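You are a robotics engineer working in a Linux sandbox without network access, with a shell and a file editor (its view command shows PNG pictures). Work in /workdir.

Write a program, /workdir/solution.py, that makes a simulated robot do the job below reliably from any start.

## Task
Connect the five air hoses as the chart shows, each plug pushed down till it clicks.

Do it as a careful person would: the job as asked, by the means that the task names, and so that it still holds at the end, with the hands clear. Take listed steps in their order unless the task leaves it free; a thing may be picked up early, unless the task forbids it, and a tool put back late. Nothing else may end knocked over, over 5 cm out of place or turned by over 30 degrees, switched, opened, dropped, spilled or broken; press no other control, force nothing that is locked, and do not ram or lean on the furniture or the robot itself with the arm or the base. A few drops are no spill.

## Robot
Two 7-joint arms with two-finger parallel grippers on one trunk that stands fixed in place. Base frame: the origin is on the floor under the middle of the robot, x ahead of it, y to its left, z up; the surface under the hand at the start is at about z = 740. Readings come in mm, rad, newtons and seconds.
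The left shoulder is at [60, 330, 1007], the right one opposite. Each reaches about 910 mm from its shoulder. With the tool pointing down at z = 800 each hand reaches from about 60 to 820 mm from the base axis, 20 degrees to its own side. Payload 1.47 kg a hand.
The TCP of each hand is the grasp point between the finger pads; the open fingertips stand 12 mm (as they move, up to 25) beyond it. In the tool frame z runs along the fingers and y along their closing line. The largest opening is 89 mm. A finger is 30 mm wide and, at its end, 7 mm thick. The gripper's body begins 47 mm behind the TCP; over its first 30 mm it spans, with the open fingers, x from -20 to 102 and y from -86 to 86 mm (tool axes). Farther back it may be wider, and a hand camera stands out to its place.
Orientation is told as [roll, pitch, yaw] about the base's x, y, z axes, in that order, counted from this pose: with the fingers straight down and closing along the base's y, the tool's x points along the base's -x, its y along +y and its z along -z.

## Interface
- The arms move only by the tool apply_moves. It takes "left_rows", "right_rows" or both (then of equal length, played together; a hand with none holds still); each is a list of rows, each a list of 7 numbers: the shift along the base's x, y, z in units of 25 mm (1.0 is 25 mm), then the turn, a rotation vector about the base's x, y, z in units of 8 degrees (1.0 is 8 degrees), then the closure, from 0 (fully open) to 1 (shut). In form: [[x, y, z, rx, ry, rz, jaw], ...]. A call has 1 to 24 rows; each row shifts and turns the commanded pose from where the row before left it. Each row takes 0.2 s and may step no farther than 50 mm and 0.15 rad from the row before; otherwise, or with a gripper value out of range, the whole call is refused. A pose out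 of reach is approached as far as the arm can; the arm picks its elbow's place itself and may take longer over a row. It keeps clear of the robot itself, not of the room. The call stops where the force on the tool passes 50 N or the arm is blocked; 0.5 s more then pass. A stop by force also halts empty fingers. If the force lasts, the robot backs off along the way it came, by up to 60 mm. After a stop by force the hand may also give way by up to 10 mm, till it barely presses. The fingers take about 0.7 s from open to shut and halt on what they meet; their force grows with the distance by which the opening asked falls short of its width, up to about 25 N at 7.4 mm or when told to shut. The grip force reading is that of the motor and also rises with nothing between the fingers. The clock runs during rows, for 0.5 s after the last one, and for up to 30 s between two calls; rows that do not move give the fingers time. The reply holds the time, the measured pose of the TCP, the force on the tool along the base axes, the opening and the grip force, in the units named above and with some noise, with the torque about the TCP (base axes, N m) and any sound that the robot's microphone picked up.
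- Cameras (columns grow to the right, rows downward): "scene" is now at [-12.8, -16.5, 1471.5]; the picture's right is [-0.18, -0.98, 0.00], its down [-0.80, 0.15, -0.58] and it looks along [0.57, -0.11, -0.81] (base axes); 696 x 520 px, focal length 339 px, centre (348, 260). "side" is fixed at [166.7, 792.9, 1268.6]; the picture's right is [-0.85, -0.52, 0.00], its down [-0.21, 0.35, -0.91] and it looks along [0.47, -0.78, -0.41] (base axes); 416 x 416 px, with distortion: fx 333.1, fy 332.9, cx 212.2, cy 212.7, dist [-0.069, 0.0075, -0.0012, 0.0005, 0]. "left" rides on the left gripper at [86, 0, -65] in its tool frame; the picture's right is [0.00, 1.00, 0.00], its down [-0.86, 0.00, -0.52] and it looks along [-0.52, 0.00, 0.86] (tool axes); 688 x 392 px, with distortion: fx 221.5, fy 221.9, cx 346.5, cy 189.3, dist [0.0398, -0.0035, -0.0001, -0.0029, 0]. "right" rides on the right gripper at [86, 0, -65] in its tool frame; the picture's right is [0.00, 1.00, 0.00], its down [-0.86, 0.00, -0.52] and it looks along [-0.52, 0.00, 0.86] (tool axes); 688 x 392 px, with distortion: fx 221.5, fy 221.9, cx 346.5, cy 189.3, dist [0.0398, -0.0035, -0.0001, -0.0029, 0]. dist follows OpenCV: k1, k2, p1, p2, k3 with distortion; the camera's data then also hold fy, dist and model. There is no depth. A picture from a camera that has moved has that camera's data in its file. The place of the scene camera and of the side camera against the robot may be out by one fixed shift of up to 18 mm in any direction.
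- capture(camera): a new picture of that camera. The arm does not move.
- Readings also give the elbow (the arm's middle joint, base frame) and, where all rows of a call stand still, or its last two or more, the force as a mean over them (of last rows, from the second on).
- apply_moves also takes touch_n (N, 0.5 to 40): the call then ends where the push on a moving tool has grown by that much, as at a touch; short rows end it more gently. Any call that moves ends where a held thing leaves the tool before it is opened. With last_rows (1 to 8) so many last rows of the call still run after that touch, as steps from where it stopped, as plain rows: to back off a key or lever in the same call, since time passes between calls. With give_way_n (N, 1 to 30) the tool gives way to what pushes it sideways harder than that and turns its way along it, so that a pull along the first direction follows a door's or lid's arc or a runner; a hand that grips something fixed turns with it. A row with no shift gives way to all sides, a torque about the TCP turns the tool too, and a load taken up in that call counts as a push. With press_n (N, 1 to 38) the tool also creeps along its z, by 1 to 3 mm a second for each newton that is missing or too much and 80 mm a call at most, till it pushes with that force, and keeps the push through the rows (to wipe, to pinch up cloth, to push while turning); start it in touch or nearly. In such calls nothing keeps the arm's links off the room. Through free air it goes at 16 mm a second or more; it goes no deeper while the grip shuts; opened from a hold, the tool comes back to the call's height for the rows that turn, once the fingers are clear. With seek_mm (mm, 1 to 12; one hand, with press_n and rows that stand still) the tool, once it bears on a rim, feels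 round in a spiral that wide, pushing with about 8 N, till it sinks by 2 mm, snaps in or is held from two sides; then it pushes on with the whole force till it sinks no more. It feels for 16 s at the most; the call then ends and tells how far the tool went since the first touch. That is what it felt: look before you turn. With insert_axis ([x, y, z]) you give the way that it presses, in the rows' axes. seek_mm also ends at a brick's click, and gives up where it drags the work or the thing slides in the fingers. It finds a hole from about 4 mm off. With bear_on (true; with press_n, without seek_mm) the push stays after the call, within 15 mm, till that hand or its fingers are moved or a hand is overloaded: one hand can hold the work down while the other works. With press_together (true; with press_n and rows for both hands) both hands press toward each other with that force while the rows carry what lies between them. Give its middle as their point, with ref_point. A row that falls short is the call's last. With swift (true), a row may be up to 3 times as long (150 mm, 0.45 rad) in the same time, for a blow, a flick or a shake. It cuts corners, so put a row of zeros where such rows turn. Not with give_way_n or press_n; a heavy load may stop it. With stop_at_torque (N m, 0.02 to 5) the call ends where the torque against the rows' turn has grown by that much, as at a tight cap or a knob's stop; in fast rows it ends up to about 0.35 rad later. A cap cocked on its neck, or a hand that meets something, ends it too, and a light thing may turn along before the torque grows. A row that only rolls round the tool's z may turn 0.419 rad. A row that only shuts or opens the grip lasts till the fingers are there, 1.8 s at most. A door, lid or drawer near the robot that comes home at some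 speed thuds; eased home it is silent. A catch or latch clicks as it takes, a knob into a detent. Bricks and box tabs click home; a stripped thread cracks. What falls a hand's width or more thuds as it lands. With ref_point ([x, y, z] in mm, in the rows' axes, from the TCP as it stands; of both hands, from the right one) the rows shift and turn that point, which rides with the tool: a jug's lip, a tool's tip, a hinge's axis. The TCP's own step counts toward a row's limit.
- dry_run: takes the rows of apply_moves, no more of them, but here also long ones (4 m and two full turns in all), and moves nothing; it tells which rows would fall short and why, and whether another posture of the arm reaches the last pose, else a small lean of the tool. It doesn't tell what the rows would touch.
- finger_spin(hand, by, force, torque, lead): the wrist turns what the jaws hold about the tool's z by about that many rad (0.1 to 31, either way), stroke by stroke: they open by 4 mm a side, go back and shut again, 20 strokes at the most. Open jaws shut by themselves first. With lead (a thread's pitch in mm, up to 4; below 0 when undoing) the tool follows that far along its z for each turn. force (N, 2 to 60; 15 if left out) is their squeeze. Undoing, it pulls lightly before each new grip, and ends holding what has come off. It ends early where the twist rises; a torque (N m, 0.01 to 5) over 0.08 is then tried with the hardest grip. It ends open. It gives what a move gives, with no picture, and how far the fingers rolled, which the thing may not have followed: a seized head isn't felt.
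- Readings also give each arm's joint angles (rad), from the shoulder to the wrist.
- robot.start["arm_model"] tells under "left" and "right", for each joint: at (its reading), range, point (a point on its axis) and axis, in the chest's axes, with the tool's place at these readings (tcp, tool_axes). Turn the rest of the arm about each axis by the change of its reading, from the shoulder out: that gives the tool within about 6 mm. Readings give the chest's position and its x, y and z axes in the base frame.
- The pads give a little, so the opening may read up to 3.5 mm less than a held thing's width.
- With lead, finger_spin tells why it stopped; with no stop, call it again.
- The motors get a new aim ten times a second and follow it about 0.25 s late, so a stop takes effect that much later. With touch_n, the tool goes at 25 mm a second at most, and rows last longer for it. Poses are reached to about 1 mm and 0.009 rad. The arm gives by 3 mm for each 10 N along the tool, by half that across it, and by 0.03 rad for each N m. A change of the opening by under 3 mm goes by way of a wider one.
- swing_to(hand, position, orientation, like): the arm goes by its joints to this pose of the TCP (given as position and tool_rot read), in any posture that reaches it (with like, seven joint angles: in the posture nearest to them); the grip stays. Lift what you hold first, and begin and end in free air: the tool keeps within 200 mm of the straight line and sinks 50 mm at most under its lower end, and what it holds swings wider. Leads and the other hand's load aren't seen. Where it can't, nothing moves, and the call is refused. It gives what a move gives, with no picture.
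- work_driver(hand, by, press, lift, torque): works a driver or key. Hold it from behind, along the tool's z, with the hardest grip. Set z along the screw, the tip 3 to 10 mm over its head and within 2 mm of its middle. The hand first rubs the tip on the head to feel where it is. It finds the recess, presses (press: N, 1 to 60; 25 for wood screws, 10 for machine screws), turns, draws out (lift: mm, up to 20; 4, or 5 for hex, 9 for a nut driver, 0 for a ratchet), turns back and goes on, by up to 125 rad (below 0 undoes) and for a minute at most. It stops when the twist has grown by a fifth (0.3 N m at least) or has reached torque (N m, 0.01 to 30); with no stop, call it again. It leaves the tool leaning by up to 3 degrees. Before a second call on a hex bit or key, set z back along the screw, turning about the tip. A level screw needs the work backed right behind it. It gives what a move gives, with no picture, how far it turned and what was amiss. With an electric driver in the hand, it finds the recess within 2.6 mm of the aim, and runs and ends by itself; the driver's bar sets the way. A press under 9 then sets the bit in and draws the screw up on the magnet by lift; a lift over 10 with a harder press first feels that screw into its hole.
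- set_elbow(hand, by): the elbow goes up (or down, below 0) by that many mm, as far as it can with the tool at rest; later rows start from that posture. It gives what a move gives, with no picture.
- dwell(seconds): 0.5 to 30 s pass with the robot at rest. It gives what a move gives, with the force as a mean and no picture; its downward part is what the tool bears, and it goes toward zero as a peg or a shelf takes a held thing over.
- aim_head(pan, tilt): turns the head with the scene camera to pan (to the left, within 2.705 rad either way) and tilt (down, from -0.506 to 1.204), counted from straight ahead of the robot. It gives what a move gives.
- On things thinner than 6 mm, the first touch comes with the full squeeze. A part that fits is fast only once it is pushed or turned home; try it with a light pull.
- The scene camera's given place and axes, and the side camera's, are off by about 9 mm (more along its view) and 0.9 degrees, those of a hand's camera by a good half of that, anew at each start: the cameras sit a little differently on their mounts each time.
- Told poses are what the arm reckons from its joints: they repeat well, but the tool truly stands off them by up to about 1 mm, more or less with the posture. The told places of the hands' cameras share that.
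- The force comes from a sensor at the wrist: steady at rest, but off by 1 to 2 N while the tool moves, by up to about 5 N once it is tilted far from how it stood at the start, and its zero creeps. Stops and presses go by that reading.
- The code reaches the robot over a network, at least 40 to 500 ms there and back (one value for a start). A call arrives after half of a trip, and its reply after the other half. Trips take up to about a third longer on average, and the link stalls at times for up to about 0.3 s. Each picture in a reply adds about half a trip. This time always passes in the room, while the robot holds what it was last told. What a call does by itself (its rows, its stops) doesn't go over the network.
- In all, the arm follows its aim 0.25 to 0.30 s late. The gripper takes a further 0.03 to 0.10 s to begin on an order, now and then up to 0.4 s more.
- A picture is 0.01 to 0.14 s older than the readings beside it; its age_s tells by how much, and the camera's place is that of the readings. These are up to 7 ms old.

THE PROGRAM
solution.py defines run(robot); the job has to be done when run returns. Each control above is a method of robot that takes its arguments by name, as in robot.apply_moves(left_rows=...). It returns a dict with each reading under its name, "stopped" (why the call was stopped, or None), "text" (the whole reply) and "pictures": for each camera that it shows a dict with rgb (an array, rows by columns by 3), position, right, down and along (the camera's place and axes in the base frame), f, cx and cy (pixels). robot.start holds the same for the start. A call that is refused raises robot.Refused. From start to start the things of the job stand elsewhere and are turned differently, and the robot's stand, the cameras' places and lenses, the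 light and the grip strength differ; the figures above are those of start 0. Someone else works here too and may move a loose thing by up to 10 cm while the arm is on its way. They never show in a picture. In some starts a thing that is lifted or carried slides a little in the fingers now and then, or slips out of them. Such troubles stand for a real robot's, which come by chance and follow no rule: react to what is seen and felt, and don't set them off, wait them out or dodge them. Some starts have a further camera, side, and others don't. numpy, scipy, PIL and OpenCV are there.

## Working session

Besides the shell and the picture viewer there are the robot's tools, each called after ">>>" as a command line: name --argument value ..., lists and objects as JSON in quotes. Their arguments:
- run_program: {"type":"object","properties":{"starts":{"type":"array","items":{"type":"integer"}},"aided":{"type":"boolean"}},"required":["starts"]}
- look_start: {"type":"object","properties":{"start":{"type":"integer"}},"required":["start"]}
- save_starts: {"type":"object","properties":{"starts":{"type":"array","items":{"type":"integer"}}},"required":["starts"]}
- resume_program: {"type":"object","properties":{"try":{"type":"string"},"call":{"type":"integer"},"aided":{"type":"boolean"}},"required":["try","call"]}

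Start 0 reads:
clock: 0.0
left_position: [387.7, 55.1, 1078.0]
left_tool_rot: [-0.003, 0.0, 0.0]
left_wrist_force: [0.0, 0.0, 0.0]
left_ft_torque: [0.0, 0.0, 0.0]
left_grip_width: 88.8
left_grip_force: 0.1
left_joint angles: [0.635, -0.176, 0.056, 1.911, 0.012, 1.403, -2.452]
left_elbow: [58.9, 327.1, 1304.9]
right_position: [387.0, -253.9, 1079.8]
right_tool_rot: [0.0, 0.0, 0.0]
right_wrist_force: [0.0, 0.0, 0.0]
right_ft_torque: [0.0, 0.0, 0.0]
right_grip_width: 88.8
right_grip_force: 0.0
right_joint angles: [1.306, -0.738, -0.724, 2.145, -0.463, 1.59, -2.426]
right_elbow: [48.9, -500.9, 1250.1]
chest position: [-0.0, 0.2, 1007.2]
chest axes: [[1.0, -0.0002, 0.0], [0.0002, 1.0, 0.0], [0.0, 0.0, 1.0]]
head pan, tilt: [-0.182, 0.948]
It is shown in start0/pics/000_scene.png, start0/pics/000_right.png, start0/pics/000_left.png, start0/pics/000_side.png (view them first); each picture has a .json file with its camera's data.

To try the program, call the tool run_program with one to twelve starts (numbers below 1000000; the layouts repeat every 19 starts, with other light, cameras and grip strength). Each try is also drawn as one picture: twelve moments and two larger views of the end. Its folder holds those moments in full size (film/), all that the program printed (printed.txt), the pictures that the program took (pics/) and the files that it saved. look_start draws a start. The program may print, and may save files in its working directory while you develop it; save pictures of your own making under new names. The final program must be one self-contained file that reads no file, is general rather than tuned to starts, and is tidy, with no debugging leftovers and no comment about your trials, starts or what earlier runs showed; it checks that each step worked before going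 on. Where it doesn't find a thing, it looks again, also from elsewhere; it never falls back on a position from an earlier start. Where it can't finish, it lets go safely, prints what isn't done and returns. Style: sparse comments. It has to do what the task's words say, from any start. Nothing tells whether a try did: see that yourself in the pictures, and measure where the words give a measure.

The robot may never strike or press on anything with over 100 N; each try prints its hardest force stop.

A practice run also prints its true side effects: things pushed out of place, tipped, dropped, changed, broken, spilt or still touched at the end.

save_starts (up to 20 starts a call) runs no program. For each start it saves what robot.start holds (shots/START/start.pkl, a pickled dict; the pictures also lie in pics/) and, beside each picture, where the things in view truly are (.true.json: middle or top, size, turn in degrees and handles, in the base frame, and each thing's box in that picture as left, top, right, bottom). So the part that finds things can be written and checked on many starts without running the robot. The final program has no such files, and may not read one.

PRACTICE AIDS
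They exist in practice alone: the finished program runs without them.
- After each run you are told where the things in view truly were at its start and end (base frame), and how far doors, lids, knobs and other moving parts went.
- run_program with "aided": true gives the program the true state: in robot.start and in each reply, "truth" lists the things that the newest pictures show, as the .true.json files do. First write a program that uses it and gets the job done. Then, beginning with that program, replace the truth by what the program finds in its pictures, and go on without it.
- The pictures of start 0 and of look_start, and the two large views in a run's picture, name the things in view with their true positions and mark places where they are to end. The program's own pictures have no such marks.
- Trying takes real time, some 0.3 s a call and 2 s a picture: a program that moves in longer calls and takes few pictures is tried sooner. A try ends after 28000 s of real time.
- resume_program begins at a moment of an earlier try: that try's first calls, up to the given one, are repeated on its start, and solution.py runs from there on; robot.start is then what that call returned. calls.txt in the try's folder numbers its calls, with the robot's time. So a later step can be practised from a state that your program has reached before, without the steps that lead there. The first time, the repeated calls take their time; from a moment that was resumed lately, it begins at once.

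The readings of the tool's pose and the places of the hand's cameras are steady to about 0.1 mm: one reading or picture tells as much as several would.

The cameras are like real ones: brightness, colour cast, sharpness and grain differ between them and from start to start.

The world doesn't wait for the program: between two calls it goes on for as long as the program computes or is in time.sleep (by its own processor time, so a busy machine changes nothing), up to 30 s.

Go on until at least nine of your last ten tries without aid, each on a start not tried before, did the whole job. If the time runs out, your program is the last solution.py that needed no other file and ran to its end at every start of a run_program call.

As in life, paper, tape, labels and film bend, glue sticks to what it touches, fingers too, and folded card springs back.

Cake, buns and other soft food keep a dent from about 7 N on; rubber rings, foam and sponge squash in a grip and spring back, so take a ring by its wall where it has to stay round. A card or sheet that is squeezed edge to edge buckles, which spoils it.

```bash
cd /workdir; ls -laR . | head -50; nproc; free -g; cat start0/pics/*.json
```

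```text
.:
total 16
drwxr-xr-x  4 agent agent 4096 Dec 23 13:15 .
drwxr-xr-x 22 root  root  4096 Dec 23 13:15 ..
drwxr-xr-x  2 agent agent 4096 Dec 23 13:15 pics
drwxr-xr-x  3 agent agent 4096 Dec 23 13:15 start0

./pics:
total 8
drwxr-xr-x 2 agent agent 4096 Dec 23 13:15 .
drwxr-xr-x 4 agent agent 4096 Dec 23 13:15 ..

./start0:
total 12
drwxr-xr-x 3 agent agent 4096 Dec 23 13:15 .
drwxr-xr-x 4 agent agent 4096 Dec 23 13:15 ..
drwxr-xr-x 2 agent agent 4096 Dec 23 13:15 pics

./start0/pics:
total 1456
drwxr-xr-x 2 agent agent   4096 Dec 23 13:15 .
drwxr-xr-x 3 agent agent   4096 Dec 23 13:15 ..
-rw-r--r-- 1 agent agent    274 Jan  1  1970 000_left.json
-rw-r--r-- 1 agent agent 315506 Jan  1  1970 000_left.png
-rw-r--r-- 1 agent agent    275 Jan  1  1970 000_right.json
-rw-r--r-- 1 agent agent 411347 Jan  1  1970 000_right.png
-rw-r--r-- 1 agent agent    197 Jan  1  1970 000_scene.json
-rw-r--r-- 1 agent agent 471007 Jan  1  1970 000_scene.png
-rw-r--r-- 1 agent agent    275 Jan  1  1970 000_side.json
-rw-r--r-- 1 agent agent 261869 Jan  1  1970 000_side.png
2
               total        used        free      shared  buff/cache   available
Mem:               3           0           3           0           0           3
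Swap:              0           0           0
{"position": [301.8, 56.4, 1143.0], "right": [-0.0008, 1.0, -0.0023], "down": [0.8571, 0.0019, 0.5152], "along": [0.5152, -0.0015, -0.8571], "f": 221.5, "cx": 346.5, "cy": 189.3, "fy": 221.9, "dist": [0.0398, -0.0035, -0.0001, -0.0029, 0], "model": "radial", "age_s": 0.017}{"position": [300.1, -253.1, 1144.8], "right": [-0.0001, 1.0, 0.0007], "down": [0.8568, -0.0003, 0.5158], "along": [0.5158, 0.0007, -0.8568], "f": 221.5, "cx": 346.5, "cy": 189.3, "fy": 221.9, "dist": [0.0398, -0.0035, -0.0001, -0.0029, 0], "model": "radial", "age_s": 0.043}{"position": [-12.8, -16.5, 1471.5], "right": [-0.1815, -0.9834, 0.0], "down": [-0.7987, 0.1474, -0.5834], "along": [0.5737, -0.1059, -0.8122], "f": 339.1, "cx": 348.0, "cy": 260.0, "age_s": 0.036}{"position": [166.7, 792.9, 1268.6], "right": [-0.8541, -0.5201, 0.0], "down": [-0.2139, 0.3512, -0.9115], "along": [0.4741, -0.7785, -0.4113], "f": 333.1, "cx": 212.2, "cy": 212.7, "fy": 332.9, "dist": [-0.069, 0.0075, -0.0012, 0.0005, 0], "model": "radial", "age_s": 0.039}
```

View /workdir/start0/pics/000_scene.png

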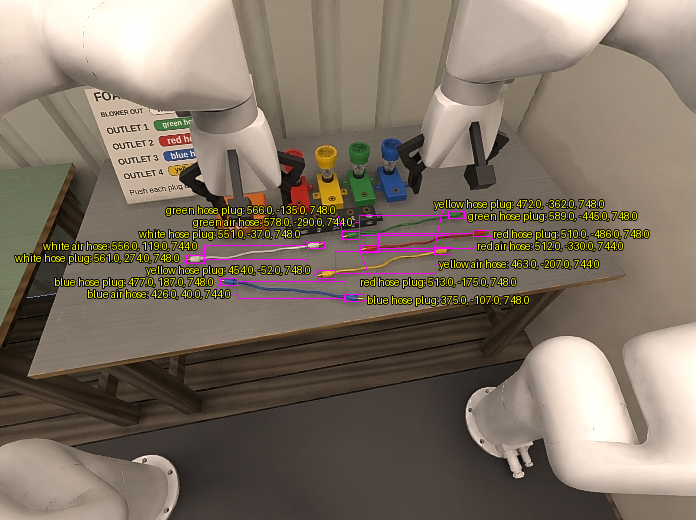

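View /workdir/start0/pics/000_right.png

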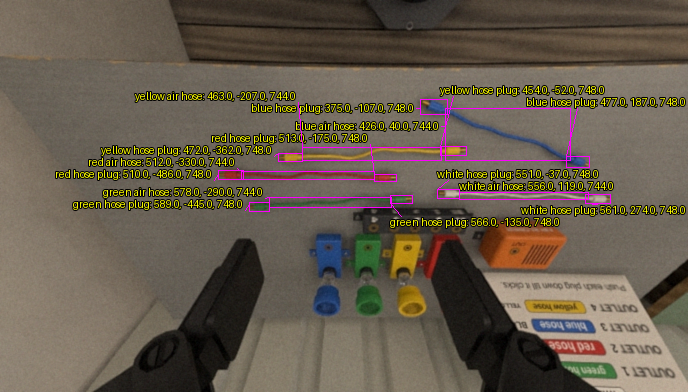

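View /workdir/start0/pics/000_left.png

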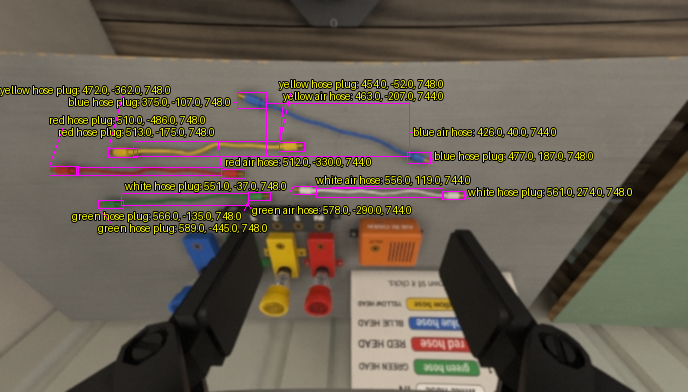

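View /workdir/start0/pics/000_side.png

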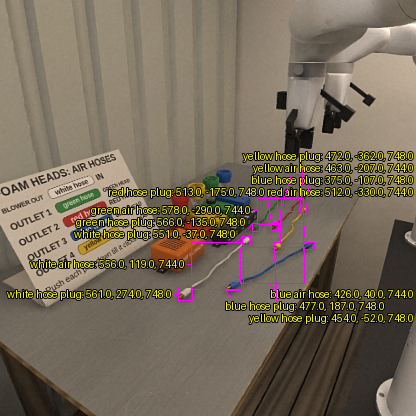

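>>> save_starts --starts '[0,1,2,3,4,5,6,7,8,9,10,11,12,13,14,15,16,17,18]'

```text
shots/0: start.pkl, pics/000_scene.true.json, pics/000_right.true.json, pics/000_left.true.json, pics/000_side.true.json
shots/1: start.pkl, pics/000_scene.true.json, pics/000_right.true.json, pics/000_left.true.json, pics/000_side.true.json
shots/2: start.pkl, pics/000_scene.true.json, pics/000_right.true.json, pics/000_left.true.json, pics/000_side.true.json
shots/3: start.pkl, pics/000_scene.true.json, pics/000_right.true.json, pics/000_left.true.json, pics/000_side.true.json
shots/4: start.pkl, pics/000_scene.true.json, pics/000_right.true.json, pics/000_left.true.json, pics/000_side.true.json
shots/5: start.pkl, pics/000_scene.true.json, pics/000_right.true.json, pics/000_left.true.json, pics/000_side.true.json
shots/6: start.pkl, pics/000_scene.true.json, pics/000_right.true.json, pics/000_left.true.json, pics/000_side.true.json
shots/7: start.pkl, pics/000_scene.true.json, pics/000_right.true.json, pics/000_left.true.json, pics/000_side.true.json
shots/8: start.pkl, pics/000_scene.true.json, pics/000_right.true.json, pics/000_left.true.json, pics/000_side.true.json
shots/9: start.pkl, pics/000_scene.true.json, pics/000_right.true.json, pics/000_left.true.json, pics/000_side.true.json
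shots/10: start.pkl, pics/000_scene.true.json, pics/000_right.true.json, pics/000_left.true.json, pics/000_side.true.json
shots/11: start.pkl, pics/000_scene.true.json, pics/000_right.true.json, pics/000_left.true.json, pics/000_side.true.json
shots/12: start.pkl, pics/000_scene.true.json, pics/000_right.true.json, pics/000_left.true.json, pics/000_side.true.json
shots/13: start.pkl, pics/000_scene.true.json, pics/000_right.true.json, pics/000_left.true.json, pics/000_side.true.json
shots/14: start.pkl, pics/000_scene.true.json, pics/000_right.true.json, pics/000_left.true.json, pics/000_side.true.json
shots/15: start.pkl, pics/000_scene.true.json, pics/000_right.true.json, pics/000_left.true.json, pics/000_side.true.json
shots/16: start.pkl, pics/000_scene.true.json, pics/000_right.true.json, pics/000_left.true.json, pics/000_side.true.json
shots/17: start.pkl, pics/000_scene.true.json, pics/000_right.true.json, pics/000_left.true.json, pics/000_side.true.json
shots/18: start.pkl, pics/000_scene.true.json, pics/000_right.true.json, pics/000_left.true.json, pics/000_side.true.json
```

```bash
cd /workdir; ls shots/0 shots/0/pics; cat shots/0/pics/000_scene.true.json; echo; python3 -c "
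import pickle
d=pickle.load(open('shots/0/start.pkl','rb'))
for k,v in d.items():
    if k=='pictures':
        for c,p in v.items(): print(c,{a:(b if a!='rgb' else b.shape) for a,b in p.items()})
    else: print(k,':',v)
"; python3 -V; pip list 2>/dev/null
```

```text
shots/0:
pics
start.pkl

shots/0/pics:
000_left.json
000_left.png
000_left.true.json
000_right.json
000_right.png
000_right.true.json
000_scene.json
000_scene.png
000_scene.true.json
000_side.json
000_side.png
000_side.true.json
{"time_s": 0.0, "things": [{"name": "white air hose", "centre": [556.0, 119.0, 744.0], "corners": [[551.0, -15.0, 748.0], [560.0, 253.0, 748.0], [560.0, 253.0, 748.0], [551.0, -15.0, 748.0]], "top_z": 748.0, "box": [204, 245, 307, 259]}, {"name": "white hose plug", "centre": [561.0, 274.0, 748.0], "size": [16.0, 16.0, 45.0], "yaw": 178.0, "tilt": 90, "foot_top_z": [740.0, 756.0], "box": [186, 255, 204, 263]}, {"name": "white hose plug", "centre": [551.0, -37.0, 748.0], "size": [16.0, 16.0, 45.0], "yaw": 178.0, "tilt": 90, "foot_top_z": [740.0, 756.0], "box": [307, 242, 324, 248]}, {"name": "green air hose", "centre": [578.0, -290.0, 744.0], "corners": [[587.0, -423.0, 748.0], [568.0, -156.0, 748.0], [568.0, -156.0, 748.0], [587.0, -423.0, 748.0]], "top_z": 748.0, "box": [359, 215, 449, 235]}, {"name": "green hose plug", "centre": [566.0, -135.0, 748.0], "size": [16.0, 16.0, 45.0], "yaw": -176.0, "tilt": 90, "foot_top_z": [740.0, 756.0], "box": [342, 231, 359, 239]}, {"name": "green hose plug", "centre": [589.0, -445.0, 748.0], "size": [16.0, 16.0, 45.0], "yaw": -176.0, "tilt": 90, "foot_top_z": [740.0, 756.0], "box": [448, 211, 464, 218]}, {"name": "red air hose", "centre": [512.0, -330.0, 744.0], "corners": [[510.0, -464.0, 748.0], [513.0, -196.0, 748.0], [513.0, -196.0, 748.0],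 [510.0, -464.0, 748.0]], "top_z": 748.0, "box": [378, 233, 473, 248]}, {"name": "red hose plug", "centre": [513.0, -175.0, 748.0], "size": [16.0, 16.0, 45.0], "yaw": 180.0, "tilt": 90, "foot_top_z": [740.0, 756.0], "box": [360, 245, 378, 252]}, {"name": "red hose plug", "centre": [510.0, -486.0, 748.0], "size": [16.0, 16.0, 45.0], "yaw": 180.0, "tilt": 90, "foot_top_z": [740.0, 756.0], "box": [473, 230, 489, 236]}, {"name": "blue air hose", "centre": [426.0, 40.0, 744.0], "corners": [[470.0, 167.0, 748.0], [470.0, 167.0, 748.0], [382.0, -86.0, 748.0], [382.0, -86.0, 748.0]], "top_z": 748.0, "box": [237, 281, 345, 298]}, {"name": "blue hose plug", "centre": [477.0, 187.0, 748.0], "size": [16.0, 16.0, 45.0], "yaw": 161.0, "tilt": 90, "foot_top_z": [740.0, 756.0], "box": [220, 278, 237, 285]}, {"name": "blue hose plug", "centre": [375.0, -107.0, 748.0], "size": [16.0, 16.0, 45.0], "yaw": 161.0, "tilt": 90, "foot_top_z": [740.0, 756.0], "box": [344, 294, 363, 301]}, {"name": "yellow air hose", "centre": [463.0, -207.0, 744.0], "corners": [[470.0, -341.0, 748.0], [456.0, -73.0, 748.0], [456.0, -73.0, 748.0], [470.0, -341.0, 748.0]], "top_z": 748.0, "box": [335, 251, 435, 273]}, {"name": "yellow hose plug", "centre": [454.0, -52.0, 748.0], "size": [16.0, 16.0, 45.0], "yaw": -176.0, "tilt": 90, "foot_top_z": [740.0, 756.0], "box": [317, 270, 335, 278]}, {"name": "yellow hose plug", "centre": [472.0, -362.0, 748.0], "size": [16.0, 16.0, 45.0], "yaw": -176.0, "tilt": 90, "foot_top_z": [740.0, 756.0], "box": [434, 247, 451, 254]}]}
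stopped : None
text : clock: 0.0
left_position: [387.7, 55.1, 1078.0]
left_tool_rot: [-0.003, 0.0, 0.0]
left_wrist_force: [0.0, 0.0, 0.0]
left_ft_torque: [0.0, 0.0, 0.0]
left_grip_width: 88.8
left_grip_force: 0.1
left_joint angles: [0.635, -0.176, 0.056, 1.911, 0.012, 1.403, -2.452]
left_elbow: [58.9, 327.1, 1304.9]
right_position: [387.0, -253.9, 1079.8]
right_tool_rot: [0.0, 0.0, 0.0]
right_wrist_force: [0.0, 0.0, 0.0]
right_ft_torque: [0.0, 0.0, 0.0]
right_grip_width: 88.8
right_grip_force: 0.0
right_joint angles: [1.306, -0.738, -0.724, 2.145, -0.463, 1.59, -2.426]
right_elbow: [48.9, -500.9, 1250.1]
chest position: [-0.0, 0.2, 1007.2]
chest axes: [[1.0, -0.0002, 0.0], [0.0002, 1.0, 0.0], [0.0, 0.0, 1.0]]
head pan, tilt: [-0.182, 0.948]
clock : 0.0
left_position : [387.7, 55.1, 1078.0]
left_tool_rot : [-0.003, 0.0, 0.0]
left_wrist_force : [0.0, 0.0, 0.0]
left_ft_torque : [0.0, 0.0, 0.0]
left_grip_width : 88.8
left_grip_force : 0.1
left_joint angles : [0.635, -0.176, 0.056, 1.911, 0.012, 1.403, -2.452]
left_elbow : [58.9, 327.1, 1304.9]
right_position : [387.0, -253.9, 1079.8]
right_tool_rot : [0.0, 0.0, 0.0]
right_wrist_force : [0.0, 0.0, 0.0]
right_ft_torque : [0.0, 0.0, 0.0]
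right_grip_width : 88.8
right_grip_force : 0.0
right_joint angles : [1.306, -0.738, -0.724, 2.145, -0.463, 1.59, -2.426]
right_elbow : [48.9, -500.9, 1250.1]
chest position : [-0.0, 0.2, 1007.2]
chest axes : [[1.0, -0.0002, 0.0], [0.0002, 1.0, 0.0], [0.0, 0.0, 1.0]]
head pan, tilt : [-0.182, 0.948]
scene {'position': array([ -12.8,  -16.5, 1471.5]), 'right': array([-0.1815, -0.9834,  0.    ]), 'down': array([-0.7987,  0.1474, -0.5834]), 'along': array([ 0.5737, -0.1059, -0.8122]), 'f': 339.1, 'cx': 348.0, 'cy': 260.0, 'age_s': 0.036, 'rgb': (520, 696, 3)}
right {'position': array([ 300.1, -253.1, 1144.8]), 'right': array([-1.e-04,  1.e+00,  7.e-04]), 'down': array([ 8.568e-01, -3.000e-04,  5.158e-01]), 'along': array([ 5.158e-01,  7.000e-04, -8.568e-01]), 'f': 221.5, 'cx': 346.5, 'cy': 189.3, 'fy': 221.9, 'dist': array([ 0.0398, -0.0035, -0.0001, -0.0029,  0.    ]), 'model': 'radial', 'age_s': 0.043, 'rgb': (392, 688, 3)}
left {'position': array([ 301.8,   56.4, 1143. ]), 'right': array([-8.0e-04,  1.0e+00, -2.3e-03]), 'down': array([0.8571, 0.0019, 0.5152]), 'along': array([ 0.5152, -0.0015, -0.8571]), 'f': 221.5, 'cx': 346.5, 'cy': 189.3, 'fy': 221.9, 'dist': array([ 0.0398, -0.0035, -0.0001, -0.0029,  0.    ]), 'model': 'radial', 'age_s': 0.017, 'rgb': (392, 688, 3)}
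side {'position': array([ 166.7,  792.9, 1268.6]), 'right': array([-0.8541, -0.5201,  0.    ]), 'down': array([-0.2139,  0.3512, -0.9115]), 'along': array([ 0.4741, -0.7785, -0.4113]), 'f': 333.1, 'cx': 212.2, 'cy': 212.7, 'fy': 332.9, 'dist': array([-0.069 ,  0.0075, -0.0012,  0.0005,  0.    ]), 'model': 'radial', 'age_s': 0.039, 'rgb': (416, 416, 3)}
arm_model : {'left': {'at': [0.63495, -0.17558, 0.05603, 1.91166, 0.01222, 1.40342, -2.45289], 'range': [[-3.05433, 3.05433], [-2.02458, 2.05949], [-3.05433, 3.05433], [-0.05236, 3.15905], [-3.05433, 3.05433], [-1.65806, 3.10669], [-3.05433, 3.05433]], 'point': [[60.0, 330.0, 0.0], [60.0, 330.0, 0.0], [18.8, 360.4, 288.5], [58.6, 327.4, 297.7], [328.8, 104.1, 317.7], [328.8, 104.1, 317.7], [387.6, 55.5, 220.9]], 'axis': [[0.0, 0.0, -1.0], [0.5932, 0.8051, 0.0], [0.1407, -0.1037, -0.9846], [0.6366, 0.7712, 0.0098], [-0.7617, 0.6267, 0.1647], [0.635, 0.7725, -0.0023], [-0.0001, 0.0031, 1.0]], 'slides': [False, False, False, False, False, False, False], 'tcp': [387.6, 55.0, 71.1], 'tool_axes': [[-1.0, -0.0006, -0.0001], [-0.0006, 1.0, -0.0031], [0.0001, -0.0031, -1.0]]}, 'right': {'at': [1.30463, -0.73775, -0.72396, 2.14588, -0.46216, 1.59052, -2.42618], 'range': [[-3.05433, 3.05433], [-2.02458, 2.05949], [-3.05433, 3.05433], [-0.05236, 3.15905], [-3.05433, 3.05433], [-1.65806, 3.10669], [-3.05433, 3.05433]], 'point': [[60.0, -330.0, 0.0], [60.0, -330.0, 0.0], [8.2, -520.1, 216.8], [49.4, -501.2, 243.3], [329.5, -303.7, 319.6], [329.5, -303.7, 319.6], [386.9, -253.8, 222.7]], 'axis': [[0.0, 0.0, 1.0], [-0.9648, 0.263, 0.0], [-0.1769, -0.6489, 0.74], [-0.5939, 0.6699, 0.4455], [0.7548, 0.6556, 0.0204], [-0.6557, 0.755, -0.0003], [0.0006, 0.0002, -1.0]], 'slides': [False, False, False, False, False, False, False], 'tcp': [387.0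, -253.8, 72.9], 'tool_axes': [[-1.0, 0.0003, -0.0006], [0.0003, 1.0, 0.0002], [0.0006, 0.0002, -1.0]]}}
Python 3.13.15
```

```bash
cd /workdir; mkdir -p v; cat > mont.py <<'E'
import sys, cv2, numpy as np
def mont(ims, cols, out, scale=1.0):
    ims=[cv2.imread(i) if isinstance(i,str) else i for i in ims]
    ims=[cv2.resize(i,None,fx=scale,fy=scale,interpolation=cv2.INTER_CUBIC if scale>1 else cv2.INTER_AREA) for i in ims]
    h=max(i.shape[0] for i in ims); w=max(i.shape[1] for i in ims)
    rows=(len(ims)+cols-1)//cols
    M=np.zeros((rows*h,cols*w,3),np.uint8)
    for k,i in enumerate(ims):
        if i.ndim==2: i=cv2.cvtColor(i,cv2.COLOR_GRAY2BGR)
        M[k//cols*h:k//cols*h+i.shape[0],k%cols*w:k%cols*w+i.shape[1]]=i
    cv2.imwrite(out,M)
if __name__=='__main__':
    mont(sys.argv[4:],int(sys.argv[2]),sys.argv[1],float(sys.argv[3]))
E
python3 -c "
import cv2,scipy,numpy,PIL;print(cv2.__version__,scipy.__version__,numpy.__version__,PIL.__version__)
from mont import *
ims=[cv2.imread(f'shots/{i}/pics/000_scene.png')[60:380,60:640] for i in range(19)]
mont(ims[:9],3,'v/a.png');mont(ims[9:],3,'v/b.png')
mont([f'shots/{i}/pics/000_side.png' for i in range(19)],5,'v/c.png')
"; fc-list | head; python3 -c "import matplotlib" ; python3 -c "import mujoco"; python3 -c "import torch"; which gcc
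```

```text
4.12.0 1.16.1 2.3.5 12.3.0bash: fc-list: command not found
Traceback (most recent call last):
  File "<string>", line 1, in <module>
    import matplotlib
ModuleNotFoundError: No module named 'matplotlib'
Traceback (most recent call last):
  File "<string>", line 1, in <module>
    import torch
ModuleNotFoundError: No module named 'torch'
which: no gcc in (/usr/local/sbin:/usr/local/bin:/usr/sbin:/usr/bin:/sbin:/bin)
```

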